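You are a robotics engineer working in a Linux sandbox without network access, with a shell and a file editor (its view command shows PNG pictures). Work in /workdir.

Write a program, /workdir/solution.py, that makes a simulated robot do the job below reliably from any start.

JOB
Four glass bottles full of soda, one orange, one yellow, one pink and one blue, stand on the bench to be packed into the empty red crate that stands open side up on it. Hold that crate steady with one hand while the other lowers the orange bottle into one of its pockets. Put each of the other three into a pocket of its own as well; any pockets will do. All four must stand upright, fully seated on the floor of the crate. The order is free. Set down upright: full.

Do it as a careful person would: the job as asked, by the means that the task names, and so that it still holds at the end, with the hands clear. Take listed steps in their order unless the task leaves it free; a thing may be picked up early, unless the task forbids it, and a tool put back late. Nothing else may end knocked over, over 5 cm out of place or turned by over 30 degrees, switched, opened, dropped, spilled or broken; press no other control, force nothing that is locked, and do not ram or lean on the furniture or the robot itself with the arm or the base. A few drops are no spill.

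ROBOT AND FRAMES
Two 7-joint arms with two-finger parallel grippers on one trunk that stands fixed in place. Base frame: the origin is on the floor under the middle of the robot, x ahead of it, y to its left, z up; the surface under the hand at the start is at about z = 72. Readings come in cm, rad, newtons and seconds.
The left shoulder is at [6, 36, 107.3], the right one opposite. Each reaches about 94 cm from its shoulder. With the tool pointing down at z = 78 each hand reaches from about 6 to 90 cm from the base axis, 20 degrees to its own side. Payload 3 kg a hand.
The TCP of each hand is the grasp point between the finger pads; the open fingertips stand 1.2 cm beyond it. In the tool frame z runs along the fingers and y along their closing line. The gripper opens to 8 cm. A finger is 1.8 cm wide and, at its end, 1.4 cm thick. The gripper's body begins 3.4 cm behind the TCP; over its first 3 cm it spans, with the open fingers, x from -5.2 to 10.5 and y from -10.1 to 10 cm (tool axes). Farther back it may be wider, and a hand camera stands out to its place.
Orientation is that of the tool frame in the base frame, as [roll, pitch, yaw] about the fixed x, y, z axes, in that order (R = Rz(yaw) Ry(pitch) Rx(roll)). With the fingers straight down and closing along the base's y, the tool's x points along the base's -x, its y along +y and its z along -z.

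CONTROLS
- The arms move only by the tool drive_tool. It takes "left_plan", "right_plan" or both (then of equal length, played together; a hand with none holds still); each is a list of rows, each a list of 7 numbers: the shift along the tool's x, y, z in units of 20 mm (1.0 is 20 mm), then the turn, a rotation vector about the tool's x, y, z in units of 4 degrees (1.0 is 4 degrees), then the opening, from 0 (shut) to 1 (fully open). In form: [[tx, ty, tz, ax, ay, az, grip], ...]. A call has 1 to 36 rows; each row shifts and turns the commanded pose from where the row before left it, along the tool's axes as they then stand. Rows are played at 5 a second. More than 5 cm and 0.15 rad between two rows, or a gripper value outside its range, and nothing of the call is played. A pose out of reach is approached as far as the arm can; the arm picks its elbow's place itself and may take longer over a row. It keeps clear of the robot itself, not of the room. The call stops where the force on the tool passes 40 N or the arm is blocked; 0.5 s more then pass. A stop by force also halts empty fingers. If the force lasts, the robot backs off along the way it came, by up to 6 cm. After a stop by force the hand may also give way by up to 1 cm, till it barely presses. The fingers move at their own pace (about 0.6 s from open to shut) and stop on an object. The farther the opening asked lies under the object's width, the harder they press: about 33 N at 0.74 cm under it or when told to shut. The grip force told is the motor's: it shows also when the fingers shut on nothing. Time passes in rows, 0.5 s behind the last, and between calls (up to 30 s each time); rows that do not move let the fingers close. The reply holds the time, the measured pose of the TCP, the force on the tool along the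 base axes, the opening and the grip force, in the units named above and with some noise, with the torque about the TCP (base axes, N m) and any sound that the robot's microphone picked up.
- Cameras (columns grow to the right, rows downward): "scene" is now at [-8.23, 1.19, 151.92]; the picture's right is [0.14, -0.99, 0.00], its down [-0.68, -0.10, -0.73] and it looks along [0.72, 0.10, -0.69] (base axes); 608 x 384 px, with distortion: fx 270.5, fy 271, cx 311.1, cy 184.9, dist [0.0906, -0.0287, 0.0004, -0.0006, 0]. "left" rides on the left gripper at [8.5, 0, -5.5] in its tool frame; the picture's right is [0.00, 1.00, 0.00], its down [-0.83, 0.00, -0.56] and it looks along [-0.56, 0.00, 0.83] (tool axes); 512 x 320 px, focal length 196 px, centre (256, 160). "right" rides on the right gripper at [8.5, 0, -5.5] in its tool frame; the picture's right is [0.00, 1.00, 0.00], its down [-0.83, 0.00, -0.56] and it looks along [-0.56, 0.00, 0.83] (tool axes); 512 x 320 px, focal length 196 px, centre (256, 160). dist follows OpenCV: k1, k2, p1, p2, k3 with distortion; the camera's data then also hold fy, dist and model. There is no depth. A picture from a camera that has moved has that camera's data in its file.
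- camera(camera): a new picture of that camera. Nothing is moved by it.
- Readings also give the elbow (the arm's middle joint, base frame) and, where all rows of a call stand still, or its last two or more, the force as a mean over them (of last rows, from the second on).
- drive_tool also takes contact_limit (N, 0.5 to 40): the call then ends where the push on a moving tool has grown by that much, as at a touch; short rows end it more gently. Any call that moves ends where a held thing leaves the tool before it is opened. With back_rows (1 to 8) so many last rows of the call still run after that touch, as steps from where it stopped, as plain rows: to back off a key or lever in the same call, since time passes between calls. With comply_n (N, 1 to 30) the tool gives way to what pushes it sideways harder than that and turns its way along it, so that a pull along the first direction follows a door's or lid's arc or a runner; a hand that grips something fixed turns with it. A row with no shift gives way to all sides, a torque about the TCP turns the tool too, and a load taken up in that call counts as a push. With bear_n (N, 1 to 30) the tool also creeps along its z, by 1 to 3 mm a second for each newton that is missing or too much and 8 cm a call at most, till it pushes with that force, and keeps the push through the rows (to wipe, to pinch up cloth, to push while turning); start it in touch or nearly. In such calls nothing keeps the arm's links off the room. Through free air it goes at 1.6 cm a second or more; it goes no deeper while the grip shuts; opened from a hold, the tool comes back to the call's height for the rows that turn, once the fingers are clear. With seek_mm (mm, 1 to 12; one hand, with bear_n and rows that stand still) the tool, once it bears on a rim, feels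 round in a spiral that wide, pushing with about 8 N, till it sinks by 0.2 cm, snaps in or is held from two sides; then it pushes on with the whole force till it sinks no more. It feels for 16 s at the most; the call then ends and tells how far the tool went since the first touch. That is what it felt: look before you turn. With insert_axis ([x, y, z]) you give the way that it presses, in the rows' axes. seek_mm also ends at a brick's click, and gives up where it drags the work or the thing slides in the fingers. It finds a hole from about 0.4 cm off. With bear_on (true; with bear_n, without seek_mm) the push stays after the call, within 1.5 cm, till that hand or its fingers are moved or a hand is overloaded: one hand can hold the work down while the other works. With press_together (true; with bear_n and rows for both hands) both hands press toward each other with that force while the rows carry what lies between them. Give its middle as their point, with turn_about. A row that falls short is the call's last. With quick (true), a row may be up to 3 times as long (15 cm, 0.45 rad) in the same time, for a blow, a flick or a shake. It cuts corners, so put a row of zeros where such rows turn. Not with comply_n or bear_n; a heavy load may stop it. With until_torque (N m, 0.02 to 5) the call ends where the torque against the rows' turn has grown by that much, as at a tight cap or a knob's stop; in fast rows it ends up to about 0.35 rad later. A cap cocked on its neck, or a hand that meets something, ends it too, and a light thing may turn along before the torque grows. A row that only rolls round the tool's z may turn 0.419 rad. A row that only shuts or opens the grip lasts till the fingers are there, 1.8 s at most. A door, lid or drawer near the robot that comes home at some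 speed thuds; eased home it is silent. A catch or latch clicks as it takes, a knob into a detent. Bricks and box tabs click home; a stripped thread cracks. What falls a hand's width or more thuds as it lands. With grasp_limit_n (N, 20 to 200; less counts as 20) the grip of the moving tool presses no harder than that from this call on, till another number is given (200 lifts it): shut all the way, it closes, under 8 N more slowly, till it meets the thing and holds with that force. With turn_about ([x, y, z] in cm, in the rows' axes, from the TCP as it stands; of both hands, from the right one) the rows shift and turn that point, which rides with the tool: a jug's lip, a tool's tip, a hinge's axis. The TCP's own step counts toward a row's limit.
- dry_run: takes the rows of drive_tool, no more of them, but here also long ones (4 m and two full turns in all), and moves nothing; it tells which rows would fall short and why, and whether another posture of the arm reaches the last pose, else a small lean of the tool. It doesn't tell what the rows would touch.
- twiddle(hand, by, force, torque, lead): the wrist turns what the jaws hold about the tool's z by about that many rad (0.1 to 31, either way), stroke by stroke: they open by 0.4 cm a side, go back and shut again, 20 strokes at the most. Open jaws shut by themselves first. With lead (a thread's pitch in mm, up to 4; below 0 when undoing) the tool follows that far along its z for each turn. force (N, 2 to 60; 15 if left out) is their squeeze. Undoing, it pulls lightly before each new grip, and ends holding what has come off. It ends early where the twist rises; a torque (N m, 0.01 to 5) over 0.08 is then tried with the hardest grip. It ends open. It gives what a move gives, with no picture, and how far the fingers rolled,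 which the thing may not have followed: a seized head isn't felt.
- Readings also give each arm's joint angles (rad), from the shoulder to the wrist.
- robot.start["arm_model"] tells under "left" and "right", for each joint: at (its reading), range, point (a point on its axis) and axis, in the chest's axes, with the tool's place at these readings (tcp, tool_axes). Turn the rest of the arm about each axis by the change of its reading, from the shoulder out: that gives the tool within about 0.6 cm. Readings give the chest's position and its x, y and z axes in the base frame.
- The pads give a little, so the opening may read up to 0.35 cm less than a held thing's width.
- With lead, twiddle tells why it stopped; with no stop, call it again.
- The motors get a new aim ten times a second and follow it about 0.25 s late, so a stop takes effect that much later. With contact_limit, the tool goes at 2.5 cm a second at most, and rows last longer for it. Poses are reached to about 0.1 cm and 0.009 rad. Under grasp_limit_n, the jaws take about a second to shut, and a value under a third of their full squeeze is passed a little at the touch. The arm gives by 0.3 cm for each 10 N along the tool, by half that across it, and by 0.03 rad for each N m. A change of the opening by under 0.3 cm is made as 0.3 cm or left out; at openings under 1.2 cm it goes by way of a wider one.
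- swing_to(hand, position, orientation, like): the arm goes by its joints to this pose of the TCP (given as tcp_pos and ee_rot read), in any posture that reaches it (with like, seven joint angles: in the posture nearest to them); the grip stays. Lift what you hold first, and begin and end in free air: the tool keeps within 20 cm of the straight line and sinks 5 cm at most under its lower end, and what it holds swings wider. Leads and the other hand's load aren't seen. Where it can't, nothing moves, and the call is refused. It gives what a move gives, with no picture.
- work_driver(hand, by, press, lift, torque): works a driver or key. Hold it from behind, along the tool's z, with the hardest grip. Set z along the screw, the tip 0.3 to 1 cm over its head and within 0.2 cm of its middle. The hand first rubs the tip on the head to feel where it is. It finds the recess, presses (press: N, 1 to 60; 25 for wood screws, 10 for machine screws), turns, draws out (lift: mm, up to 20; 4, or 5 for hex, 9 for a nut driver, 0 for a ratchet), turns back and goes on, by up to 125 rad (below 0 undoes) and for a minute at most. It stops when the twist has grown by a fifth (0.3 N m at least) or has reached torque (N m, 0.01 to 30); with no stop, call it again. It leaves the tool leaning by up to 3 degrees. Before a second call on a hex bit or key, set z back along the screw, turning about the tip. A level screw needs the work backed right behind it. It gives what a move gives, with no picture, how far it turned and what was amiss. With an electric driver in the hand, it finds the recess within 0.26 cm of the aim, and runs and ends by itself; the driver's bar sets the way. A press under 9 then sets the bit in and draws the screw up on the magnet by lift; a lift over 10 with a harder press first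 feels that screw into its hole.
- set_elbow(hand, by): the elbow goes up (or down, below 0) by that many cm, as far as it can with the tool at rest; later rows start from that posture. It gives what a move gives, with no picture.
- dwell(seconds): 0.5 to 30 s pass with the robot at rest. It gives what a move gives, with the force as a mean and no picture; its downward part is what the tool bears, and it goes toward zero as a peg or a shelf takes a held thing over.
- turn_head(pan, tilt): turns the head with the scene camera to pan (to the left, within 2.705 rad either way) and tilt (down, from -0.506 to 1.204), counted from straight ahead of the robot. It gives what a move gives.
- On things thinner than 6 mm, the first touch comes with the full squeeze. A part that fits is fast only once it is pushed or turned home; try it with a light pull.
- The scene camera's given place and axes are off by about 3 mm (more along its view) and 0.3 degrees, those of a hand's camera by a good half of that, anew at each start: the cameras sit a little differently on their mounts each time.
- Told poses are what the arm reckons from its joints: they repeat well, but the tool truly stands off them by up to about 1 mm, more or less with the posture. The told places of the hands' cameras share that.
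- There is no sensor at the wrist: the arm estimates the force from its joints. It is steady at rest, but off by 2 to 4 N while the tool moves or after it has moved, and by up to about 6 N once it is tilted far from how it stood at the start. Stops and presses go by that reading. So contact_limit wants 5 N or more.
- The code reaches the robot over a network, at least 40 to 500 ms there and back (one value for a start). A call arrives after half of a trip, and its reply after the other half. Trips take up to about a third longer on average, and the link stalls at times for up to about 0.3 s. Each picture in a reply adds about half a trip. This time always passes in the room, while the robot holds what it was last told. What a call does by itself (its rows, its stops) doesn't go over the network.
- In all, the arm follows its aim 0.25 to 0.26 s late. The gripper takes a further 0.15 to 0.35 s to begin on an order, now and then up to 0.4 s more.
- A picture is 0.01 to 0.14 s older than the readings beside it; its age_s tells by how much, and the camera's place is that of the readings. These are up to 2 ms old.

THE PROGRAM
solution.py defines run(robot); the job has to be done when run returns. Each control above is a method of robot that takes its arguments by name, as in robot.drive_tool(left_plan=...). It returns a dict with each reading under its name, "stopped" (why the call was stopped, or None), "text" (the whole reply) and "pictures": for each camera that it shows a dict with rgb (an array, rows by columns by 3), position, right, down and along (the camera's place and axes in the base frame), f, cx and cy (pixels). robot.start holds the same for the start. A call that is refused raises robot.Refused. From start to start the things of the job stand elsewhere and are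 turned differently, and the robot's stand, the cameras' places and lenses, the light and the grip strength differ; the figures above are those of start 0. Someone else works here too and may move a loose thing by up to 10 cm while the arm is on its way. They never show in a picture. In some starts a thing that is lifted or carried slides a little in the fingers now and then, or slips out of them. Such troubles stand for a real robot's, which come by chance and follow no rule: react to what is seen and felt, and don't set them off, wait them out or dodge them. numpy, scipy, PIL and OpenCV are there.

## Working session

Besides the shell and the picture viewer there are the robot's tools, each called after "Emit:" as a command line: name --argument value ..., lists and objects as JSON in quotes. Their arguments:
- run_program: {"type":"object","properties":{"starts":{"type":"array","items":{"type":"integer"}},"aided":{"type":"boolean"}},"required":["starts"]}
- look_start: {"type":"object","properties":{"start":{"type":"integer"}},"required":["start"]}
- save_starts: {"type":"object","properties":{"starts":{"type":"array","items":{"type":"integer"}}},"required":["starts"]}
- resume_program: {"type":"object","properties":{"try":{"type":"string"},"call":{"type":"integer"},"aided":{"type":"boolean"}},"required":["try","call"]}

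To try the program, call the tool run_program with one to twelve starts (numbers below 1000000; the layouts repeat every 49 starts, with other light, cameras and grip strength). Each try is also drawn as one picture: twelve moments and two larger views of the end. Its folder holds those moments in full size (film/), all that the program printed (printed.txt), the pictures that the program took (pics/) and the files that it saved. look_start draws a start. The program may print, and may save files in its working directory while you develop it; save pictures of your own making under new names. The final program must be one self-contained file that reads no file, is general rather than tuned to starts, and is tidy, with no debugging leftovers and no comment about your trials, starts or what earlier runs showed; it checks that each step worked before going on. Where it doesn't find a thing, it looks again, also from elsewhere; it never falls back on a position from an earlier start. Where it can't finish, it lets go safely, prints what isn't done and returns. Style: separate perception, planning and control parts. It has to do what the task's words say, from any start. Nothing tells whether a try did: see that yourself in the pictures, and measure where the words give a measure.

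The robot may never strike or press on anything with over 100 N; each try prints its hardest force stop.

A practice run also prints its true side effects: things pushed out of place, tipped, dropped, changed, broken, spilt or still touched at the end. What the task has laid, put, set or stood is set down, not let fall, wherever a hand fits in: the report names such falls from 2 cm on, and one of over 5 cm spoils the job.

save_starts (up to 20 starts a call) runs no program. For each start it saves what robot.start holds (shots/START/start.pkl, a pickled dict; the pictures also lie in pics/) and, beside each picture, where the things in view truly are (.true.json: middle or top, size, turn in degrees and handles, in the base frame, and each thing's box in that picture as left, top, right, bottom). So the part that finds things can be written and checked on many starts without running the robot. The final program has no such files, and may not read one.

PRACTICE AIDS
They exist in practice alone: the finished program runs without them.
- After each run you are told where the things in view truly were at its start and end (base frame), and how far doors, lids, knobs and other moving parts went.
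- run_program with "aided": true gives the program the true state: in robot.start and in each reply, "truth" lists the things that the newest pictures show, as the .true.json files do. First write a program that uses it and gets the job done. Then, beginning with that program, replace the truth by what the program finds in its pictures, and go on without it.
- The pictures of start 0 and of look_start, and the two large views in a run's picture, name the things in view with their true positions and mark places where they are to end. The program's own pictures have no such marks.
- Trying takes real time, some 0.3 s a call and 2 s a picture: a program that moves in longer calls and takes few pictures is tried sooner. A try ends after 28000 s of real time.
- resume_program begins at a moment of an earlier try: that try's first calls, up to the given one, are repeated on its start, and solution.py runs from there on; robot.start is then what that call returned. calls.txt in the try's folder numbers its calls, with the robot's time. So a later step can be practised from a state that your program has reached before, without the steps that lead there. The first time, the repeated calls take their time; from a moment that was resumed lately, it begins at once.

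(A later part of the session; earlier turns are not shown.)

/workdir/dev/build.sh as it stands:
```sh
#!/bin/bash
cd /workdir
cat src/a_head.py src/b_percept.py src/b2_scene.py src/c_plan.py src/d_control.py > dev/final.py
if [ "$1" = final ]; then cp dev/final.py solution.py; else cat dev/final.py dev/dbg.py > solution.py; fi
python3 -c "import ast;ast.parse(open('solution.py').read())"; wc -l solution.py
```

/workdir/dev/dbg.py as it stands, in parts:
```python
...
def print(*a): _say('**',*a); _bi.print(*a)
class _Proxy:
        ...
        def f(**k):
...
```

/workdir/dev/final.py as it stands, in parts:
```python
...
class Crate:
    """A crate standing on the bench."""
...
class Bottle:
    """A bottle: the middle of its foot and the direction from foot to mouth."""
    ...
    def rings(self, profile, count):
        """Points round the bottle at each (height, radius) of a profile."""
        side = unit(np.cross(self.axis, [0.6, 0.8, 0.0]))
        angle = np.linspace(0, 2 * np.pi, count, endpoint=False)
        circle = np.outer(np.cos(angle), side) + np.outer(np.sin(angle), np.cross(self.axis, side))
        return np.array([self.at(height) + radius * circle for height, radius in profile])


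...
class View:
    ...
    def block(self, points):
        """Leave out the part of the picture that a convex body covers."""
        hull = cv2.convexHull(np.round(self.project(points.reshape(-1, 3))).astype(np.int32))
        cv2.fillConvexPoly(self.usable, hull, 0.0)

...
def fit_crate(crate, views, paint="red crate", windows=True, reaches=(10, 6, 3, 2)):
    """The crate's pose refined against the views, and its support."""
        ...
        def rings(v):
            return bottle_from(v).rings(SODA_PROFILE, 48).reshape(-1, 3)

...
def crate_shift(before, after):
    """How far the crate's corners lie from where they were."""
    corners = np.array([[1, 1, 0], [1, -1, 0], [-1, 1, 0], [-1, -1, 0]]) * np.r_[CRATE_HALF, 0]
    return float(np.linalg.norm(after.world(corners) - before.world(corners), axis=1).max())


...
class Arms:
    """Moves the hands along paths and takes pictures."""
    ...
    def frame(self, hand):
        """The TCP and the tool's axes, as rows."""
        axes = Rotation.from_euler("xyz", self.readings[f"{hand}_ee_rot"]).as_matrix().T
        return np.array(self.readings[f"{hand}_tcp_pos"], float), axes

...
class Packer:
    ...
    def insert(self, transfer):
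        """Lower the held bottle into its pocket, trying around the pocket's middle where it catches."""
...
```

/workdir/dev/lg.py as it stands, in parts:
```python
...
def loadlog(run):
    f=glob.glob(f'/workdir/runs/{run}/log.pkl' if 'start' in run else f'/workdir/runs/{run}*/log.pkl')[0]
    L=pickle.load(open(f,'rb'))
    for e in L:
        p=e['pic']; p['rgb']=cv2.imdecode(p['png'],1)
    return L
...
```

```bash
cd /workdir && cat src/d_control.py
```

```text
# ---------------------------------------------------------------------------
# Control
# ---------------------------------------------------------------------------

FULL_GAP = 8.0
TOUCH_FORCE = 8.0
# Evidence of a bottle in a close view: enough to confirm, to correct and to overrule what is expected.
FAINT_EVIDENCE, FAIR_EVIDENCE, CLEAR_EVIDENCE = 0.65, 0.95, 1.1
# How far one picture corrects a held bottle's slant, which can only be about the closing line.
SLANT_GAIN = np.array([0.6, 0.0, 0.6])
LOOK_RISE = 5.5
LIFT_CHECKS = (BENCH + NECK + 5.0, BENCH + NECK + 20.0, CARRY_HEIGHT)
# How far a bottle may slide down and still be held well, and how far before it leaves the pads.
SAFE_SLIDE, LONGEST_SLIDE = 1.6, 3.6
MOST_SETBACKS = 7
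# Where to try round a pocket's middle, ahead and aside; a held bottle's foot is least certain ahead.
SEARCH_OFFSETS = sorted(((0.55 * i, 0.55 * j) for i in range(-2, 3) for j in range(-1, 2)),
                        key=lambda offset: np.hypot(offset[0], 1.3 * offset[1]))
NECK_WIDTHS, WALL_WIDTHS = (3.0, 4.4), (0.4, 1.5)
LOOKOUTS = ((42.0, 46.0, 134.0), (56.0, 28.0, 128.0), (60.0, 48.0, 126.0), (38.0, 20.0, 130.0), (36.0, 60.0, 126.0))


class Setback(Exception):
    """A step didn't go as planned."""


class Arms:
    """Moves the hands along paths and takes pictures."""

    def __init__(self, robot):
        self.robot = robot
        self.readings = robot.start
        self.opening = {hand: min(self.width(hand) / FULL_GAP, 1.0) for hand in HANDS}

    def width(self, hand):
        return self.readings[f"{hand}_grip_width"]

    def frame(self, hand):
        """The TCP and the tool's axes, as rows."""
        axes = Rotation.from_euler("xyz", self.readings[f"{hand}_ee_rot"]).as_matrix().T
        return np.array(self.readings[f"{hand}_tcp_pos"], float), axes

    def pose(self, hand):
        """The hand's pose, its heading counted in the way that the wrist is wound."""
        position, (x, y, z) = self.frame(hand)
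        pose = make_pose(position, np.arctan2(y[0], -y[1]), np.arctan2(-x[2], -z[2]))
        unwound = self.readings[f"{hand}_joint angles"][6] - posture(hand, pose).roll
        pose[3] += SIDE[hand] * 2 * np.pi * np.round(unwound / (2 * np.pi))
        return pose

    def play(self, hand, rows, **options):
        """Play rows; the reason why they were stopped, or None."""
        for first in range(0, len(rows), 36):
            try:
                self.readings = self.robot.drive_tool(**{f"{hand}_plan": rows[first:first + 36]}, **options)
            except self.robot.Refused as refusal:
                raise Setback(f"a move of the {hand} hand was refused: {refusal}") from refusal
            if self.readings["stopped"]:
                return self.readings["stopped"]
        return None

    def rows_through(self, hand, poses):
        position, axes = self.frame(hand)
        rows = []
        for pose in poses:
            turn = Rotation.from_matrix(axes @ tool_axes(pose).T).as_rotvec(degrees=True)
            rows.append([*(axes @ (pose[:3] - position) / 2).tolist(), *(turn / 4).tolist(), self.opening[hand]])
            position, axes = pose[:3], tool_axes(pose)
        return rows

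    def spaced(self, hand, path, step, eased):
        """Poses along a path from where the hand is, a row apart."""
        path = np.vstack([self.pose(hand), path[1:]])
        change = np.diff(path, axis=0)
        lengths = np.maximum(np.linalg.norm(change[:, :3], axis=1), 28 * np.linalg.norm(change[:, 3:], axis=1))
        along = np.r_[0, np.cumsum(lengths + 1e-6)]
        count = int(along[-1] / step) + 1
        speeds = np.minimum(np.minimum(np.arange(count + 4), np.arange(count + 4)[::-1]) + 1, 5.0 if count > 1 else 1.0)
        speeds = np.minimum(speeds, 3.0) if eased and along[-1] > 1 else np.ones(count)
        wanted = np.cumsum(speeds) / speeds.sum() * along[-1]
        return np.stack([np.interp(wanted, along, column) for column in path.T], axis=1)

    def follow(self, hand, path, step=3.5):
        """Move through free air."""
        if np.abs((path - self.pose(hand)) * [1, 1, 1, 20, 20]).max() < 0.08:
            return
        stopped = self.play(hand, self.rows_through(hand, self.spaced(hand, path, step, eased=True)))
        if stopped or np.linalg.norm(self.pose(hand)[:3] - path[-1, :3]) > 1.0:
            raise Setback(f"the {hand} hand didn't get through: {stopped}")

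    def feel(self, hand, path, force=TOUCH_FORCE, step=0.5):
        """Move slowly until something is touched; whether it was."""
        poses = self.spaced(hand, path, step, eased=False)
        for first in range(0, len(poses), 36):
            if self.play(hand, self.rows_through(hand, poses[first:first + 36]), contact_limit=force):
                return True
        return False

    def straight(self, hand, pose):
        return leg(hand, self.pose(hand), pose)

    def plumb(self, hand, pose):
        """The path from the hand's height to a pose, as close to the vertical through it as the arm reaches."""
        return leg(hand, at_height(pose, self.pose(hand)[2]), pose)

    def travel(self, hand, pose):
        """Move an empty hand over the crates to a pose."""
        for path in route(hand, self.pose(hand), pose, FREE_HEIGHT):
            self.follow(hand, path)

    def rise(self, hand, height=FREE_HEIGHT):
        """Move straight up to a height, unless the hand is there already."""
        if self.pose(hand)[2] < height - 0.5:
            self.follow(hand, self.straight(hand, at_height(self.pose(hand), height)), step=2.5)

    def set_gap(self, hand, gap):
        self.opening[hand] = gap / FULL_GAP
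        self.play(hand, [[0.0] * 6 + [self.opening[hand]]])

    def grips(self, hand, widths):
        return self.opening[hand] == 0 and widths[0] < self.width(hand) < widths[1]

    def view(self, camera, picture=None):
        """A camera's view, without the parts that the robot itself covers."""
        view = View(picture or self.robot.camera(camera=camera)["pictures"][camera])
        for hand in HANDS:
            pose = self.pose(hand)
            if hand == camera:
                fingers = finger_points(self.width(hand)) * [1.3, 1.15, 1.1]
                for finger in np.split(fingers, 2):
                    view.block(from_tool(pose, finger))
            else:
                centres, radii = arm_balls(hand, pose, with_hand=True)
                view.block_balls(centres, radii + 1.0)
        return view


@dataclass
class Load:
    """A bottle in a hand: the point of its axis that was gripped, and the bottle, both in the tool frame."""
    colour: str
    hand: str
    gripped: np.ndarray
    bottle: Bottle

    @property
    def slide(self):
        return float((self.gripped - self.bottle.foot) @ self.bottle.axis - NECK)


class Packer:
    """Does the job, step by step, and checks each step."""

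    def __init__(self, robot):
        self.arms = Arms(robot)
        self.scene = None
        self.load = None
        self.plan = []
        self.vacated = []
        self.seated = set()
        self.setbacks = dict.fromkeys(COLOURS, 0)

    # --- looking -----------------------------------------------------------

    def look_around(self):
        views = [self.arms.view(camera) for camera in ("scene", *HANDS)]
        for view in views if self.load else ():
            view.block(self.held_bottle().rings([(z, r + 0.5) for z, r in BOTTLE_PROFILE], 12))
        return views

    def go_to_lookout(self, hand, index=0):
        x, y, z = LOOKOUTS[index]
        self.arms.rise(hand)
        self.arms.follow(hand, self.arms.straight(hand, make_pose([x, y * SIDE[hand], z], np.pi, -0.12)))

    def survey(self, views):
        """Find the crate and the bottles, from more places while any is in doubt or after setbacks."""
        views, scene = list(views), None
        least = min(2 + max(self.setbacks[colour] for colour in self.waiting()) // 2, len(LOOKOUTS))
        for index in range(len(LOOKOUTS)):
            for hand in HANDS:
                self.go_to_lookout(hand, index)
            views += self.look_around()
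            if index + 1 >= least:
                scene, clear = read_scene(views, self.scene)
                if clear:
                    break
        if not scene:
            raise Setback("the empty red crate wasn't found")
        self.scene, self.plan = scene, []

    def notice_moves(self):
        """Look at the bench again; the names of the things that are no longer where they were."""
        self.scene, moved = track_scene(self.look_around(), self.scene)
        return moved

    def check_unmoved(self):
        moved = self.notice_moves()
        if moved:
            raise Setback(f"the {moved[0]} isn't where it was")

    def measure_bottle(self, hand, colour, reach, least):
        """Measure a standing bottle with the hand's own camera; whether it showed well enough."""
        bottle, evidence = measure_standing_bottle(self.scene.bottles[colour], colour, self.arms.view(hand), reach)
        if evidence > least:
            self.scene.bottles[colour] = bottle
        return evidence > least

    def measure_crate(self, views):
        crate, support = fit_crate(self.scene.crate, views, reaches=(8, 4, 2))
        if support < 0.45 or crate_shift(self.scene.crate, crate) > LEAST_MOVE + 0.6:
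            raise Setback("the crate isn't where it was")
        self.scene = with_crate(self.scene, crate)

    def held_bottle(self):
        position, axes = self.arms.frame(self.load.hand)
        return Bottle(position + self.load.bottle.foot @ axes, self.load.bottle.axis @ axes)

    def carries(self):
        return self.load is not None and self.arms.grips(self.load.hand, NECK_WIDTHS)

    def measure_load(self):
        """Measure how the bottle hangs in the jaws; gives the hand's view with the bottle left out."""
        if not self.carries():
            raise Setback(f"the {self.load.colour} bottle left the jaws")
        load, view = self.load, self.arms.view(self.load.hand)
        position, axes = self.arms.frame(load.hand)
        heading = self.arms.pose(load.hand)[3]
        bottle, evidence = measure_held_bottle(position + load.gripped @ axes, heading, load.colour, view)
        if evidence > CLEAR_EVIDENCE:
            seen = Bottle(axes @ (bottle.foot - position), axes @ bottle.axis)
            axis = unit(load.bottle.axis + SLANT_GAIN * (seen.axis - load.bottle.axis))
            load.bottle = Bottle(load.gripped - ((load.gripped - seen.foot) @ seen.axis) * axis, axis)
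        view.block(self.held_bottle().rings([(z, r + 0.4) for z, r in BOTTLE_PROFILE], 12))
        return view

    # --- holding the crate -------------------------------------------------

    def hold_crate(self, hand, pose):
        arms, planned = self.arms, self.scene.crate
        arms.set_gap(hand, RIM_GAP)
        arms.travel(hand, within_reach(hand, at_height(pose, FREE_HEIGHT)))
        self.check_unmoved()
        pose = carried_along(pose, planned, self.scene.crate)
        arms.follow(hand, arms.straight(hand, at_height(pose, RIM + 3.5)))
        if arms.feel(hand, arms.straight(hand, pose)):
            raise Setback("the hand met something on its way to the rim")
        self.measure_crate([arms.view("scene"), arms.view(hand)])
        arms.set_gap(hand, 0.0)
        self.check_hold(hand)

    def check_hold(self, hand):
        if not self.arms.grips(hand, WALL_WIDTHS):
            raise Setback("the jaws don't hold the crate's rim")

    # --- moving a bottle ---------------------------------------------------

    def grasp(self, hand, colour, planned):
        arms = self.arms

        def target(rise=0.0):
            pose = make_pose(self.scene.bottles[colour].at(NECK), *planned[3:])
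            if clearance(self.scene, hand, pose, BOTTLE_GAP, colour) < 0.1:
                raise Setback(f"there is no room for the hand at the {colour} bottle")
            return within_reach(hand, at_height(pose, pose[2] + rise))

        self.measure_bottle(hand, colour, 2.0, CLEAR_EVIDENCE)
        arms.follow(hand, arms.straight(hand, target(FREE_HEIGHT - BENCH - NECK)))
        if arms.feel(hand, arms.plumb(hand, target(LOOK_RISE)), step=1.0):
            raise Setback(f"the hand met something on its way to the {colour} bottle")
        if not self.measure_bottle(hand, colour, 2.5, FAIR_EVIDENCE):
            raise Setback(f"the {colour} bottle isn't under the hand")
        arms.follow(hand, arms.straight(hand, target(LOOK_RISE)))
        if arms.feel(hand, arms.straight(hand, target())):
            raise Setback(f"the hand met something at the {colour} bottle")
        if measure_standing_bottle(self.scene.bottles[colour], colour, arms.view(hand), 0.5)[1] < FAINT_EVIDENCE:
            raise Setback(f"the {colour} bottle isn't between the jaws")
        arms.follow(hand, arms.straight(hand, target()))
        arms.set_gap(hand, 0.0)
        if not arms.grips(hand, NECK_WIDTHS):
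            raise Setback(f"the jaws didn't close on the {colour} bottle")
        (position, axes), bottle = arms.frame(hand), self.scene.bottles[colour]
        gripped = axes @ (bottle.at(NECK) - position) * [1, 0, 1]
        self.load = Load(colour, hand, gripped, Bottle(gripped - NECK * axes @ UP, axes @ UP))
        self.vacated.append(self.scene.bottles.pop(colour).foot)

    def lift(self):
        """Lift the held bottle over the crates; if it slides far in the jaws, stand it down for a new grasp."""
        arms, load = self.arms, self.load
        start, foot = arms.pose(load.hand), self.held_bottle().foot
        for height, step in zip(LIFT_CHECKS, (1.0, 2.5, 2.5)):
            arms.follow(load.hand, arms.plumb(load.hand, at_height(start, height)), step)
            self.measure_load()
            if load.slide > SAFE_SLIDE:
                self.set_down(foot, start[3])
                raise Setback(f"the {load.colour} bottle slid in the jaws")

    def pose_for(self, foot, heading):
        hand = self.load.hand
        return placing_pose(self.scene, hand, self.load.bottle, foot, heading, self.arms.pose(hand)[4])

    def carry(self, transfer):
        """Bring the lifted bottle over its pocket, inside the crate; gives the transfer as it then stands."""
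        arms, hand, planned = self.arms, transfer.hand, self.scene.crate
        if self.notice_moves():
            transfer = plan_held(self.scene, transfer, arms.pose(hand), [other.pocket for other in self.plan])
            self.plan = []
            if not transfer:
                raise Setback("no pocket can be reached with this grasp")
        else:
            transfer = transfer._replace(seat=carried_along(transfer.seat, planned, self.scene.crate))
        arms.follow(hand, route(hand, arms.pose(hand), transfer.seat, CARRY_HEIGHT)[1], step=2.5)

        def entry():
            return self.pose_for(self.scene.crate.seat(transfer.pocket) + ENTRY_RISE * UP, transfer.seat[3])

        views = [self.measure_load()]
        self.measure_crate(views)
        if arms.feel(hand, arms.plumb(hand, entry()), force=1.5 * TOUCH_FORCE, step=1.0):
            raise Setback(f"the {transfer.colour} bottle met something over its pocket")
        self.measure_crate([*views, self.measure_load()])
        arms.follow(hand, arms.straight(hand, entry()))
        return transfer

    def lower_onto(self, foot, heading):
        """Lower the held bottle toward a point until it bears; whether it then stands at that height.

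        A bottle that bears a little early may have slid unseen: it counts if it bears there again.
        """
        arms, hand, bore_at = self.arms, self.load.hand, np.inf
        for _ in range(3):
            touched = (arms.feel(hand, arms.straight(hand, self.pose_for(foot + 1.5 * UP, heading)))
                       or arms.feel(hand, arms.straight(hand, self.pose_for(foot - 1.5 * UP, heading)), step=0.2))
            self.measure_load()
            pose, over = arms.pose(hand), self.held_bottle().foot[2] - foot[2]
            if touched and (over < 0.9 or abs(pose[2] - bore_at) < 0.3):
                return True
            arms.follow(hand, arms.straight(hand, at_height(pose, pose[2] + 1.5)))
            if over > LONGEST_SLIDE:
                break
            bore_at = pose[2] if touched else np.inf
        return False

    def insert(self, transfer):
        """Lower the held bottle into its pocket, trying around the pocket's middle where it catches."""
        arms, hand, heading, crate = self.arms, transfer.hand, transfer.seat[3], self.scene.crate
        for ahead, aside in SEARCH_OFFSETS:
            foot = crate.seat(transfer.pocket) + ahead * level(heading) + aside * level(heading + np.pi / 2)
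            arms.follow(hand, arms.straight(hand, at_height(self.pose_for(foot, heading), arms.pose(hand)[2])))
            if self.lower_onto(foot, heading):
                return
        raise Setback(f"the {transfer.colour} bottle doesn't go into its pocket")

    def let_go(self, hand, height=FREE_HEIGHT):
        """Open the jaws and draw the hand up clear."""
        if self.arms.opening[hand] == 0:
            self.arms.set_gap(hand, RELEASE_GAP)
        if self.load and self.load.hand == hand:
            self.load = None
        self.arms.rise(hand, height)

    def release(self, transfer):
        """Leave the bottle in its pocket and look whether it stands there, more strictly if it wasn't felt to."""
        hand, colour, least = transfer.hand, transfer.colour, FAINT_EVIDENCE if self.carries() else CLEAR_EVIDENCE
        self.scene.packed[colour] = transfer.pocket
        self.scene = with_crate(self.scene, self.scene.crate)
        self.let_go(hand, transfer.seat[2] + LOOK_RISE)
        if self.measure_bottle(hand, colour, 0.6, least):
            self.seated.add(colour)
            print(f"The {colour} bottle stands in pocket {transfer.pocket}.")
        self.arms.rise(hand)

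    def set_down(self, foot, heading):
        """Stand the held bottle on a point of the bench that lies under it."""
        arms, hand = self.arms, self.load.hand
        above = self.pose_for(foot + 4 * UP, heading)
        if arms.pose(hand)[2] > above[2]:
            arms.follow(hand, arms.plumb(hand, above), step=2.5)
        if not self.lower_onto(foot, heading):
            raise Setback("the bottle didn't come to stand on the bench")
        self.let_go(hand)

    def put_back(self):
        """Stand the held bottle on the bench again, where a bottle stood before."""
        arms, hand = self.arms, self.load.hand
        arms.rise(hand, CARRY_HEIGHT)
        self.measure_load()
        self.notice_moves()
        pose = plan_set_down(self.scene, self.load.colour, hand, arms.pose(hand), self.vacated)
        if pose is None:
            raise Setback("no free place for the bottle was found")
        arms.follow(hand, route(hand, arms.pose(hand), pose, CARRY_HEIGHT + self.load.slide)[1], step=2.5)
        self.set_down(pose[:3] - NECK * UP, pose[3])

    # --- the job -----------------------------------------------------------

    def pack(self, transfer):
        arms, hand, colour = self.arms, transfer.hand, transfer.colour
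        self.go_to_lookout(OTHER[hand])
        arms.set_gap(hand, BOTTLE_GAP)
        arms.travel(hand, within_reach(hand, at_height(transfer.grasp, FREE_HEIGHT)))
        self.check_unmoved()
        if transfer.hold is not None:
            self.hold_crate(OTHER[hand], transfer.hold)
        self.grasp(hand, colour, transfer.grasp)
        self.lift()
        transfer = self.carry(transfer)
        if transfer.hold is not None:
            self.check_hold(OTHER[hand])
        try:
            self.insert(transfer)
        except Setback:
            if self.carries():
                raise
            print(f"The {colour} bottle left the jaws over its pocket.")
        self.release(transfer)
        if transfer.hold is not None:
            self.go_to_lookout(hand)
            self.let_go(OTHER[hand])

    def clear_hands(self):
        """Set down what is held, let go and lift both hands."""
        if self.carries():
            self.put_back()
        for hand in HANDS:
            self.let_go(hand)

    def waiting(self):
        """The bottles that are still to be packed."""
        packed = self.scene.packed if self.scene else {}
        return [colour for colour in COLOURS if colour not in packed and self.setbacks[colour] < MOST_SETBACKS]

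    def next_transfer(self):
        if not self.plan:
            found = [colour for colour in self.waiting() if colour in self.scene.bottles]
            self.plan = sorted(plan_packing(self.scene, found), key=lambda t: self.setbacks[t.colour] // 3)
        if not self.plan:
            raise Setback(f"no way to pack the {self.waiting()[0]} bottle was found")
        return self.plan.pop(0)

    def pack_all(self):
        """Pack bottle after bottle; after a setback, clear the hands and look at the bench anew."""
        views = [self.arms.view(camera, picture) for camera, picture in self.arms.readings["pictures"].items()]
        while at_stake := self.waiting():
            try:
                self.clear_hands()
                self.survey(views)
                while at_stake := self.waiting():
                    transfer = self.next_transfer()
                    at_stake = [transfer.colour]
                    self.pack(transfer)
            except Setback as setback:
                print(f"Setback: {setback}.")
                for colour in at_stake:
                    self.setbacks[colour] += 1
            views = []

    def withdraw(self):
        """End with both hands empty and clear; a bottle that can't go back is rested on what is under it."""
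        with suppress(Setback):
            self.clear_hands()
        for hand in HANDS:
            with suppress(Setback):
                if self.carries() and self.load.hand == hand:
                    self.arms.feel(hand, self.arms.straight(hand, at_height(self.arms.pose(hand), BENCH + NECK - 1)))
                self.let_go(hand)
                self.go_to_lookout(hand)


def run(robot):
    packer = Packer(robot)
    packer.pack_all()
    packer.withdraw()
    left_over = [colour for colour in COLOURS if colour not in packer.seated]
    print(f"Not done: not seen seated in the crate: {', '.join(left_over)}." if left_over else "All four are packed.")
```

```bash
cd /workdir && ls runs | tail -30 && cat dev/dbg.py && cat dev/lg.py && cat dev/show.sh && cat dev/sum.py
```

```text
011_start29
011_start30
011_start31
011_start32
011_start33
011_start34
011_start35
011_start36
011_start37
011_start38
011_start39
012_start40
012_start41
012_start42
012_start43
012_start44
012_start45
012_start46
012_start47
012_start48
013_start140
013_start251
013_start26
013_start362
013_start42
013_start47
013_start473
013_start584
013_start695
013_start806


# ---- development wrapper ----
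import pickle as _pk, time as _tm, traceback as _tb, builtins as _bi
np.set_printoptions(precision=2,suppress=True,linewidth=220)
_NAMES={'spare crate':'crate','full orange soda':'orange','full lemon soda':'yellow','full rose soda':'pink','full blueberry soda':'blue'}
_OUT=[]
def _say(*a): _OUT.append(' '.join(map(str,a)))
def print(*a): _say('**',*a); _bi.print(*a)
class _Proxy:
    def __init__(s,r):
        s._r=r; s.start=r.start; s.Refused=r.Refused; s.log=[]; s.truth={}; s.n=0; s.last=r.start; s.where=''; s.fresh=set()
        s._t(r.start)
        for c,p in r.start.get('pictures',{}).items(): s._pic(c,p)
    def _t(s,o):
        s.fresh=set()
        for t in o.get('truth',[]) or []:
            if t['name'] in _NAMES:
                c=_NAMES[t['name']]; old=s.truth.get(c); s.truth[c]=t; s.fresh.add(c)
                if old and (np.linalg.norm(np.subtract(old['centre'],t['centre']))>0.25 or old.get('tilt')!=t.get('tilt') or (c=='crate' and old['yaw']!=t['yaw'])):
                    r=o if 'left_tcp_pos' in o else s.last; rel=''
                    for h in HANDS:
                        d=Rotation.from_euler('xyz',r[h+'_ee_rot']).as_matrix().T@np.subtract(t['centre'],r[h+'_tcp_pos'])
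                        if np.linalg.norm(d)<16 and r[h+'_grip_width']<4.4 and c!='crate': rel=f'in {h} {d}'
                    _say(f"      T {c} {t['centre']} tilt {t.get('tilt')} yaw {t['yaw']}",rel or f"MOVED from {old['centre']}")
    def _pic(s,c,p):
        p=dict(p); p['png']=cv2.imencode('.png',p.pop('rgb'))[1]
        s.log.append(dict(n=s.n,cam=c,pic=p,truth=dict(s.truth),fresh=set(s.fresh),where=s.where,state={k:v for k,v in s.last.items() if k not in('pictures','truth','text')}))
    def __getattr__(s,name):
        def f(**k):
            o=getattr(s._r,name)(**k); s.n+=1
            st=[x.name for x in _tb.extract_stack()[:-1] if not x.name.startswith(('_','<')) and x.name not in('f','g','run','play','pack_all','view')]
            s.where='/'.join(st[-4:])
            if name not in('dry_run','camera'):
                s.last=o; h='left' if 'left_plan' in k or k.get('hand')=='left' else 'right'
                extra={a:b for a,b in o.items() if 'sound' in a or 'heard' in a or a in('microphone',)}
                _say(f"  #{s.n} t{o['t']} {s.where} {h[0]} n{len(k.get(h+'_plan',[]))} {o[h+'_tcp_pos']} F{o[h+'_contact_force']} w{o[h+'_grip_width']} g{o[h+'_grip_force']} q7 {o[h+'_joint angles'][6]}",(o['stopped'] or '')[:110],extra or '')
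            s._t(o)
            if name=='camera': s._pic(k['camera'],o['pictures'][k['camera']])
            return o
        return f
_P=None
def _wrap(name,show):
    if name not in globals(): return
    fn=globals()[name]
    def g(*a,**k):
        t=_tm.process_time(); o=fn(*a,**k); m=show(a,o)
        if m: _say(f'   >{_P.n} {name} {m} [{_tm.process_time()-t:.1f}s]')
        return o
    globals()[name]=g
def _berr(c,b):
    t=_P.truth.get(c)
    return '' if not t else f" err {b.at(11.4)-t['centre']} ttilt {t['tilt']}"+('' if c in _P.fresh else ' (stale)')
def _cerr(c):
    t=_P.truth.get('crate')
    return '' if not t else f" err {np.array([c.x,c.y])-t['centre'][:2]} {(np.degrees(c.yaw)-t['yaw']+90)%180-90:.1f}"
def _caller(): return _tb.extract_stack()[-4].name
_wrap('fit_crate',lambda a,o: _caller()!='find_crates' and f"{o[0].x:.2f} {o[0].y:.2f} {np.degrees(o[0].yaw):.1f} sup {o[1]:.2f}"+_cerr(o[0]))
_wrap('measure_standing_bottle',lambda a,o: f"{a[1]} {o[0].foot} ev {o[1]:.2f}"+_berr(a[1],o[0]))
_wrap('find_bottle',lambda a,o: f"{a[0]} {o[0] and o[0].foot} {o[1]:.2f}"+(_berr(a[0],o[0]) if o[0] else ''))
_wrap('measure_held_bottle',lambda a,o: f"{a[2]} d {o[0].at(NECK)-a[0]} tilt {np.degrees(np.arccos(o[0].axis[2])):.1f} ev {o[1]:.2f}"+_berr(a[2],o[0]))
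_wrap('find_crates',lambda a,o: str([c and (round(float(c.x),1),round(float(c.y),1),round(float(np.degrees(c.yaw)),1)) for c in [o[0],*o[1]]]))
_wrap('plan_packing',lambda a,o: ' '.join(f"|{t.colour} {t.hand} c{t.cost:.1f} {t.pocket} h{np.degrees(t.grasp[3]):.0f}>{np.degrees(t.seat[3]):.0f} l{np.degrees(t.grasp[4]):.0f}" for t in o) or 'none')
_run=run
def run(robot):
    global _P
    _P=_Proxy(robot)
    try: _run(_P)
    except Exception:
        _say(_tb.format_exc()); raise
    finally:
        _pk.dump(_P.log,open('log.pkl','wb')); open('dbg.txt','w').write('\n'.join(_OUT)+'\n')
import pickle,cv2,numpy as np,sys,glob
sys.path.insert(0,'/workdir/dev')
def loadlog(run):
    f=glob.glob(f'/workdir/runs/{run}/log.pkl' if 'start' in run else f'/workdir/runs/{run}*/log.pkl')[0]
    L=pickle.load(open(f,'rb'))
    for e in L:
        p=e['pic']; p['rgb']=cv2.imdecode(p['png'],1)
    return L
if __name__=='__main__':
    for e in loadlog(sys.argv[1]):
        h=e['cam']
        print(e['n'],h,e['where'],e['state'].get(h+'_tcp_pos'))
#!/bin/bash
# show.sh run from,to
grep -n "" /workdir/runs/$1/dbg.txt | sed -n $2p | grep -v "find_bottle" | sed 's/pack\///; s/  */ /g; s/stopped in row \([0-9]*\) ([a-z]* hand): \(.\{0,36\}\).*/STOP\1 \2/; s/\[[0-9.]*s\]//; s/q7 [-0-9.]*//; s/measure_//; s/_bottle//' | cut -c1-${3:-150}
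import re,sys,glob,numpy as np
for d in sorted(glob.glob(f'/workdir/runs/{sys.argv[1]}*'),key=lambda s:int(s.split('start')[-1])):
    try: L=open(d+'/dbg.txt').read().split('\n')
    except Exception: print(d,'no log'); continue
    print('==',d.split('/')[-1],end=' ')
    ws=[float(re.search(r' w([\d.]+)',l)[1]) for l in L if re.match(r'\s+#',l) and ('carry' in l or 'lower_onto' in l)]
    ev=[float(re.search(r'ev (-?[\d.]+)',l)[1]) for l in L if 'measure_held' in l]
    sup=[float(re.search(r'sup ([\d.]+)',l)[1]) for l in L if 'fit_crate' in l]
    print('minw',min(ws,default=0),'min held ev',min(ev,default=0),'min crate sup',min(sup,default=0),'catches',sum('stopped' in l and 'lower_onto' in l and float(re.search(r', ([\d.]+)\] F',l)[1])>96 for l in L))
    for i,l in enumerate(L):
        m=re.search(r'T (\w+) \[(.*?)\].*MOVED from \[(.*?)\]',l)
        if m:
            a,b=(np.array(eval(x)) for x in m.groups()[1:])
            if np.linalg.norm(a-b)>0.8 and not (abs(a[2]-84.2)<0.15 and b[2]>84.3): print(i,l.strip()[:150])
        elif 'Setback' in l or 'Traceback' in l or ('stopped' in l and 'lower_onto' not in l) or 'sound' in l or 'heard' in l or "n't" in l: print(i,l.strip()[:200])
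```

```bash
cd /workdir && cat dev/t25.py; echo ------; cat dev/t26.py; echo -----; cat dev/t21.py; echo ----; cat dev/u.py; echo ---; cat dev/base.py | head -40
```

```text
import pickle,numpy as np
np.set_printoptions(precision=2,suppress=True,linewidth=200)
R=pickle.load(open('/workdir/dev/hang.pkl','rb'))
for name,sel in (('high',lambda r:r['z']>120),('entry',lambda r:'carry' in r['where'] and r['z']<120),('caught',lambda r:'lower' in r['where'] and r['z']>100),('seated',lambda r:'lower' in r['where'] and r['z']<97)):
    S=[r for r in R if sel(r) and abs(r['dlean'])<0.02 and r['ev']>1.1]
    t=np.array([r['true'] for r in S]); v=np.array([r['vis'] for r in S]); s=np.array([-9.1*r['slant'] for r in S]); n=np.array([r['neck'] for r in S])
    print(name,len(S),'true ahead/aside mean',t[:,:2].mean(0),'sd',t[:,:2].std(0),'| vis err mean',(v-t)[:,:2].mean(0),'sd',(v-t)[:,:2].std(0),'max',np.abs(v-t)[:,:2].max(0),'| corr',np.corrcoef(t[:,0],v[:,0])[0,1].round(2),'fit on slant,neck,1',np.linalg.lstsq(np.c_[s[:,0],n[:,0],np.ones(len(S))],t[:,0],rcond=None)[0])
S=[r for r in R if 'carry' in r['where'] and r['z']<120]
print('tilt | true ahead aside | vis ahead aside | slant deg | dlean')
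for r in sorted(S,key=lambda r:-r['tilt'])[:16]: print(r['run'][4:],r['c'][0],r['tilt'],r['true'][:2],r['vis'][:2],np.degrees(r['slant'][:2]),round(np.degrees(r['dlean']),1))
print('vision slant vs true tilt:')
for t in range(5): print(t,np.sort([abs(np.degrees(r['slant'][0])) for r in R if r['tilt']==t and r['z']>105 and r['ev']>1.1]).round(1)[::-1][:25], sum(r['tilt']==t and r['z']>105 for r in R))
------
import pickle,numpy as np,itertools
np.set_printoptions(precision=2,suppress=True,linewidth=200)
R=pickle.load(open('/workdir/dev/hang.pkl','rb'))
def run(rule,runs):
    E=[]
    for k,S in itertools.groupby(R,key=lambda r:(r['run'],r['g'])):
        if not k[0].startswith(runs): continue
        est=0.0
        for r in S:
            if r['ev']>1.1: est=rule(est,r['slant'][0]-r['dlean'])
            if 'carry' in r['where'] and r['z']<120: E.append(-9.1*(est+r['dlean'])-r['true'][0])
    E=np.array(E); return f'n{len(E)} rms {np.sqrt((E**2).mean()):.3f} p90 {np.percentile(abs(E),90):.2f} max {abs(E).max():.2f}'
d3=np.radians(3)
for name,rule in [('rigid',lambda e,s:e),('deadband',lambda e,s:s if abs(s-e)>d3 else e),('latest',lambda e,s:s)]+[(f'blend{g}',lambda e,s,g=g:e+g*(s-e)) for g in (.25,.35,.5,.65)]:
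    print(name.ljust(10),run(rule,'008'),'|',run(rule,'012'))
-----
import re,sys,glob,numpy as np
np.set_printoptions(precision=2,suppress=True,linewidth=200)
R={}
for pat in sys.argv[1:]:
  for d in glob.glob(f'/workdir/runs/{pat}*'):
    try: L=open(d+'/dbg.txt').read().split('\n')
    except Exception: continue
    z=0;w=''
    for l in L:
        m=re.match(r'\s+#\d+ t\S+ (\S+) . n\d+ \[.*?, ([\d.]+)\] F',l)
        if m: w,z=m[1],float(m[2])
        m=re.search(r'measure_standing_bottle (\w+) \[(.*?)\] ev (-?[\d.]+)',l)
        if m:
            crate=float(m[2].split()[2])>72.4
            R.setdefault((crate,5*round(z/5)),[]).append((float(m[3]),m[1],d.split('start')[-1]))
for k in sorted(R):
    v=sorted(R[k]); print(k,len(v),np.percentile([x[0] for x in v],[0,5,25,50,100]),v[:5])
----
import pickle,cv2,numpy as np,json
from scipy.spatial.transform import Rotation as Rot
def Rm(rpy): return Rot.from_euler('xyz',rpy).as_matrix()
def proj(p,X):
    X=np.asarray(X,float)-np.array(p['position']); z=X@np.array(p['along'])
    x=X@np.array(p['right'])/z; y=X@np.array(p['down'])/z
    if 'dist' in p and p['dist'] is not None:
        k1,k2,p1,p2,k3=p['dist']; r=x*x+y*y; g=1+k1*r+k2*r*r+k3*r**3
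        x,y=x*g+2*p1*x*y+p2*(r+2*x*x),y*g+p1*(r+2*y*y)+2*p2*x*y
    return np.stack([p['cx']+p['f']*x,p['cy']+p.get('fy',p['f'])*y],-1)
def rect(p,o,a,b,ra,rb,s):
    "orthographic resample on the plane o+a*u+b*v ; u to right, v up"
    u=np.arange(ra[0],ra[1],1/s); v=np.arange(rb[1],rb[0],-1/s)
    X=np.array(o)+u[None,:,None]*np.array(a)+v[:,None,None]*np.array(b)
    q=proj(p,X).astype(np.float32)-0.5
    im=cv2.remap(p['rgb'][:,:,::-1].copy(),q[...,0],q[...,1],cv2.INTER_CUBIC)
    st=1 if s>=20 else 2
    for k in range(int(np.ceil(ra[0])),int(ra[1])+1):
        x=int(round((k-ra[0])*s)); cv2.line(im,(x,0),(x,6),(0,255,0),1)
        if k%st==0: cv2.putText(im,str(k),(x-6,18),0,0.35,(0,255,0),1)
    for k in range(int(np.ceil(rb[0])),int(rb[1])+1):
        y=int(round((rb[1]-k)*s)); cv2.line(im,(0,y),(6,y),(0,255,0),1)
        if k%st==0: cv2.putText(im,str(k),(8,y+4),0,0.35,(0,255,0),1)
    for k in range(int(np.ceil(ra[0])),int(ra[1])+1):
        for j in range(int(np.ceil(rb[0])),int(rb[1])+1):
            if k%(2*st)==0 and j%(2*st)==0: cv2.circle(im,(int(round((k-ra[0])*s)),int(round((rb[1]-j)*s))),1,(0,255,255),-1)
    return im
def hcat(ims):
    h=max(i.shape[0] for i in ims); return np.hstack([np.pad(i,((0,h-i.shape[0]),(0,4),(0,0))) for i in ims])
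def vcat(ims):
    w=max(i.shape[1] for i in ims); return np.vstack([np.pad(i,((0,4),(0,w-i.shape[1]),(0,0))) for i in ims])
def load(i):
    s=pickle.load(open(f'/workdir/shots/{i}/start.pkl','rb')); th={}
    for c in ('scene','left','right'):
        for t in json.load(open(f'/workdir/shots/{i}/pics/000_{c}.true.json'))['things']:
            if t['name']!='marble': th[NAMES[t['name']]]=t
    return s,th
NAMES={'spare crate':'crate','full orange soda':'orange','full lemon soda':'yellow','full rose soda':'pink','full blueberry soda':'blue'}
---
import numpy as np, pickle, time
from scipy.spatial.transform import Rotation as Rot
def Rm(rpy): return Rot.from_euler('xyz',rpy).as_matrix()
def toolR(psi,lean=0.):
    "psi: heading of tool x; lean>0: wrist goes toward tool +x"
    c,s=np.cos(psi),np.sin(psi)
    R=np.array([[c,s,0],[s,-c,0],[0,0,-1.]])
    return R@Rot.from_rotvec([0,-lean,0]).as_matrix()
class X:
    def __init__(s,robot):
        s.r=robot; s.last=robot.start; s.grip={'left':1.,'right':1.}; s.log=[]
    def pose(s,h): return np.array(s.last[h+'_tcp_pos']),Rm(s.last[h+'_ee_rot'])
    def rows(s,h,p,R,step=3.,rstep=0.1,g=None):
        p0,R0=s.pose(h); p=np.array(p,float)
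        rv=Rot.from_matrix(R0.T@R).as_rotvec()
        n=int(max(1,np.ceil(np.linalg.norm(p-p0)/step),np.ceil(np.linalg.norm(rv)/rstep)))
        out=[];Rc=R0
        for i in range(n):
            out.append(list(Rc.T@(p-p0)/n/2)+list(np.degrees(rv/n)/4)+[s.grip[h] if g is None else g])
            Rc=Rc@Rot.from_rotvec(rv/n).as_matrix()
        return [[float(x) for x in r] for r in out]
    def go(s,h,p,R,step=3.,rstep=0.1,g=None,**k):
        if g is not None: s.grip[h]=g
        rows=s.rows(h,p,R,step,rstep)
        for i in range(0,len(rows),36):
            t=time.time()
            s.last=s.r.drive_tool(**{h+'_plan':rows[i:i+36]},**k)
            if s.last['stopped']: break
        q,Q=s.pose(h)
        print(h,'t',s.last['t'],'err',np.round(q-p,2),np.round(Rot.from_matrix(Q@R.T).as_rotvec(),3),'F',s.last[h+'_contact_force'],'w',s.last[h+'_grip_width'],s.last[h+'_grip_force'],'stop',s.last['stopped'],'q',s.last[h+'_joint angles'],list(s.last.get('pictures',{})))
        return s.last
    def pic(s,c,tag=''):
        r=s.r.camera(camera=c)
        s.log.append((tag,c,r['pictures'][c],{k:v for k,v in r.items() if k!='pictures'},{k:v for k,v in s.last.items() if k!='pictures'}))
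        return r
    def save(s): pickle.dump(s.log,open('log.pkl','wb'))
```

```bash
cd /workdir && export OMP_NUM_THREADS=1 OPENBLAS_NUM_THREADS=1 && cat > dev/t27.py <<'EOF'
import sys,glob,re,numpy as np,types
sys.path.insert(0,'/workdir/dev')
from lg import loadlog
import final as F
np.set_printoptions(precision=2,suppress=True,linewidth=200)
class R:
    def __init__(s,st): s.start=st
def view(e):
    a=F.Arms(R(e['state'])); return a.view(e['cam'],e['pic'])
for d in sorted(glob.glob('/workdir/runs/01[13]_*')):
    L=open(d+'/dbg.txt').read().split('\n')
    fits=[re.search(r'fit_crate (\S+) (\S+) (\S+) sup (\S+)',l) for l in L]
    fits=[[float(x) for x in m.groups()] for m in fits if m]
    last=fits[-1]; ref=F.Crate(last[0],last[1],np.radians(last[2]))
    def sh(c):
        c=F.Crate(c.x,c.y,c.yaw+np.pi*np.round((ref.yaw-c.yaw)/np.pi)); return F.crate_shift(ref,c)
    allsh=[sh(F.Crate(f[0],f[1],np.radians(f[2]))) for f in fits]
    log=loadlog(d.split('/')[-1])
    es=[e for e in log if e['where'].endswith('hold_crate')]
    out=f"{d.split('/')[-1]:14s} max logged shift {max(allsh):.2f} "
    for k in range(0,len(es),2):
        vs=[view(e) for e in es[k:k+2]]
        start=F.Crate(ref.x+0.3,ref.y-0.3,ref.yaw+0.005)
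        for name,v in (('both',vs),('scene',vs[:1]),('hand',vs[1:])):
            c,s=F.fit_crate(start,v,reaches=(8,4,2)); out+=f"| {name} {sh(c):.2f} s{s:.2f} "
        break
    print(out,flush=True)
EOF
dev/build.sh && python3 dev/t27.py
```

```text
1459 solution.py
011_start28    max logged shift 0.52 | both 0.20 s0.83 | scene 0.70 s0.94 | hand 0.08 s0.64 
011_start29    max logged shift 0.66 | both 0.66 s0.80 | scene 0.89 s0.97 | hand 0.96 s0.50 
011_start30    max logged shift 0.68 | both 0.16 s0.91 | scene 0.18 s0.98 | hand 0.17 s0.70 
011_start31    max logged shift 0.76 | both 0.75 s0.82 | scene 0.74 s0.97 | hand 0.41 s0.76 
011_start32    max logged shift 0.48 | both 0.22 s0.89 | scene 0.40 s0.93 | hand 0.22 s0.77 
011_start33    max logged shift 0.99 | both 0.25 s0.65 | scene 1.00 s0.86 | hand 0.40 s0.63 
011_start34    max logged shift 0.57 | both 0.37 s0.89 | scene 0.64 s0.97 | hand 0.39 s0.72 
011_start35    max logged shift 0.50 | both 0.10 s0.83 | scene 0.36 s0.95 | hand 0.07 s0.66 
011_start36    max logged shift 0.59 | both 0.22 s0.70 | scene 0.77 s0.93 | hand 0.25 s0.78 
011_start37    max logged shift 0.89 | both 0.88 s0.65 | scene 0.79 s0.97 | hand 0.35 s0.61 
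011_start38    max logged shift 0.62 | both 0.46 s0.88 | scene 0.78 s0.97 | hand 0.29 s0.74 
011_start39    max logged shift 0.42 | both 0.43 s0.78 | scene 0.71 s0.97 | hand 0.04 s0.64 
013_start140   max logged shift 0.77 | both 0.34 s0.88 | scene 0.85 s0.89 | hand 0.30 s0.77 
013_start251   max logged shift 0.37 | both 0.22 s0.81 | scene 0.46 s0.84 | hand 0.19 s0.71 
013_start26    max logged shift 0.81 | both 1.50 s0.60 | scene 1.48 s0.76 | hand 0.65 s0.73 
013_start362   max logged shift 0.62 | both 0.48 s0.78 | scene 0.57 s0.97 | hand 0.31 s0.68 
013_start42    max logged shift 0.62 | both 0.14 s0.82 | scene 0.53 s0.98 | hand 0.14 s0.75 
013_start47    max logged shift 0.84 | both 0.42 s0.70 | scene 1.07 s0.93 | hand 0.40 s0.78 
013_start473   max logged shift 0.66 | both 0.22 s0.59 | scene 1.09 s0.95 | hand 0.27 s0.84 
013_start584   max logged shift 1.74 | both 1.30 s0.70 | scene 1.51 s0.89 | hand 0.43 s0.53 
013_start695   max logged shift 0.46 | both 0.32 s0.82 | scene 0.50 s0.90 | hand 0.19 s0.71 
013_start806   max logged shift 0.44 | both 0.35 s0.81 | scene 0.83 s0.89 | hand 0.37 s0.78 
```

```bash
cd /workdir && export OMP_NUM_THREADS=1 OPENBLAS_NUM_THREADS=1 && cat > dev/t28.py <<'EOF'
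import sys,glob,re,numpy as np,types,collections
sys.path.insert(0,'/workdir/dev')
from lg import loadlog
import final as F
np.set_printoptions(precision=2,suppress=True,linewidth=200)
class R:
    def __init__(s,st): s.start=st
def view(e):
    a=F.Arms(R(e['state'])); v=a.view(e['cam'],e['pic'])
    p,_=a.frame(e['cam']); v.block(F.Bottle(p-F.NECK*F.UP).rings([(z,r+0.4) for z,r in F.BOTTLE_PROFILE],12)); return v
rng=np.random.default_rng(0); S=collections.defaultdict(list)
for d in sorted(glob.glob('/workdir/runs/013_*')):
    L=open(d+'/dbg.txt').read().split('\n')
    fits=[re.search(r'fit_crate (\S+) (\S+) (\S+) sup (\S+)',l) for l in L]
    last=[[float(x) for x in m.groups()] for m in fits if m][-1]; ref=F.Crate(last[0],last[1],np.radians(last[2]))
    log=loadlog(d.split('/')[-1])
    es=[e for e in log if e['where'].endswith('carry/measure_load') and e['state'][e['cam']+'_tcp_pos'][2]>125]
    for e in es:
        v=view(e); base,_=F.fit_crate(ref,[v],reaches=(8,4,2))
        for mag in (0.5,1.5,2.6):
          for k in range(2):
            a=rng.uniform(0,6.28); st=F.Crate(ref.x+mag*np.cos(a),ref.y+mag*np.sin(a),ref.yaw)
            for re_ in ((8,4,2),(14,8,4,2),(20,10,5,2)):
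                c,s=F.fit_crate(st,[v],reaches=re_); S[mag,re_].append((F.crate_shift(base,c),s))
for k,v in S.items():
    v=np.array(v); bad=v[:,0]>0.5
    print(k,len(v),'good',(~bad).sum(),'wrong accepted',(bad&(v[:,1]>=0.45)).sum(),'rejected',(v[:,1]<0.45).sum(),'min sup good',v[~bad,1].min().round(2),'wrong sup',np.sort(v[bad,1])[::-1][:6])
EOF
python3 dev/t28.py
```

```text
(0.5, (8, 4, 2)) 80 good 80 wrong accepted 0 rejected 0 min sup good 0.65 wrong sup []
(0.5, (14, 8, 4, 2)) 80 good 80 wrong accepted 0 rejected 0 min sup good 0.66 wrong sup []
(0.5, (20, 10, 5, 2)) 80 good 80 wrong accepted 0 rejected 0 min sup good 0.66 wrong sup []
(1.5, (8, 4, 2)) 80 good 79 wrong accepted 1 rejected 0 min sup good 0.62 wrong sup [0.66]
(1.5, (14, 8, 4, 2)) 80 good 80 wrong accepted 0 rejected 0 min sup good 0.66 wrong sup []
(1.5, (20, 10, 5, 2)) 80 good 80 wrong accepted 0 rejected 0 min sup good 0.66 wrong sup []
(2.6, (8, 4, 2)) 80 good 58 wrong accepted 1 rejected 21 min sup good 0.61 wrong sup [0.47 0.41 0.35 0.35 0.31 0.31]
(2.6, (14, 8, 4, 2)) 80 good 78 wrong accepted 0 rejected 2 min sup good 0.66 wrong sup [0.3  0.27]
(2.6, (20, 10, 5, 2)) 80 good 80 wrong accepted 0 rejected 0 min sup good 0.66 wrong sup []
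```

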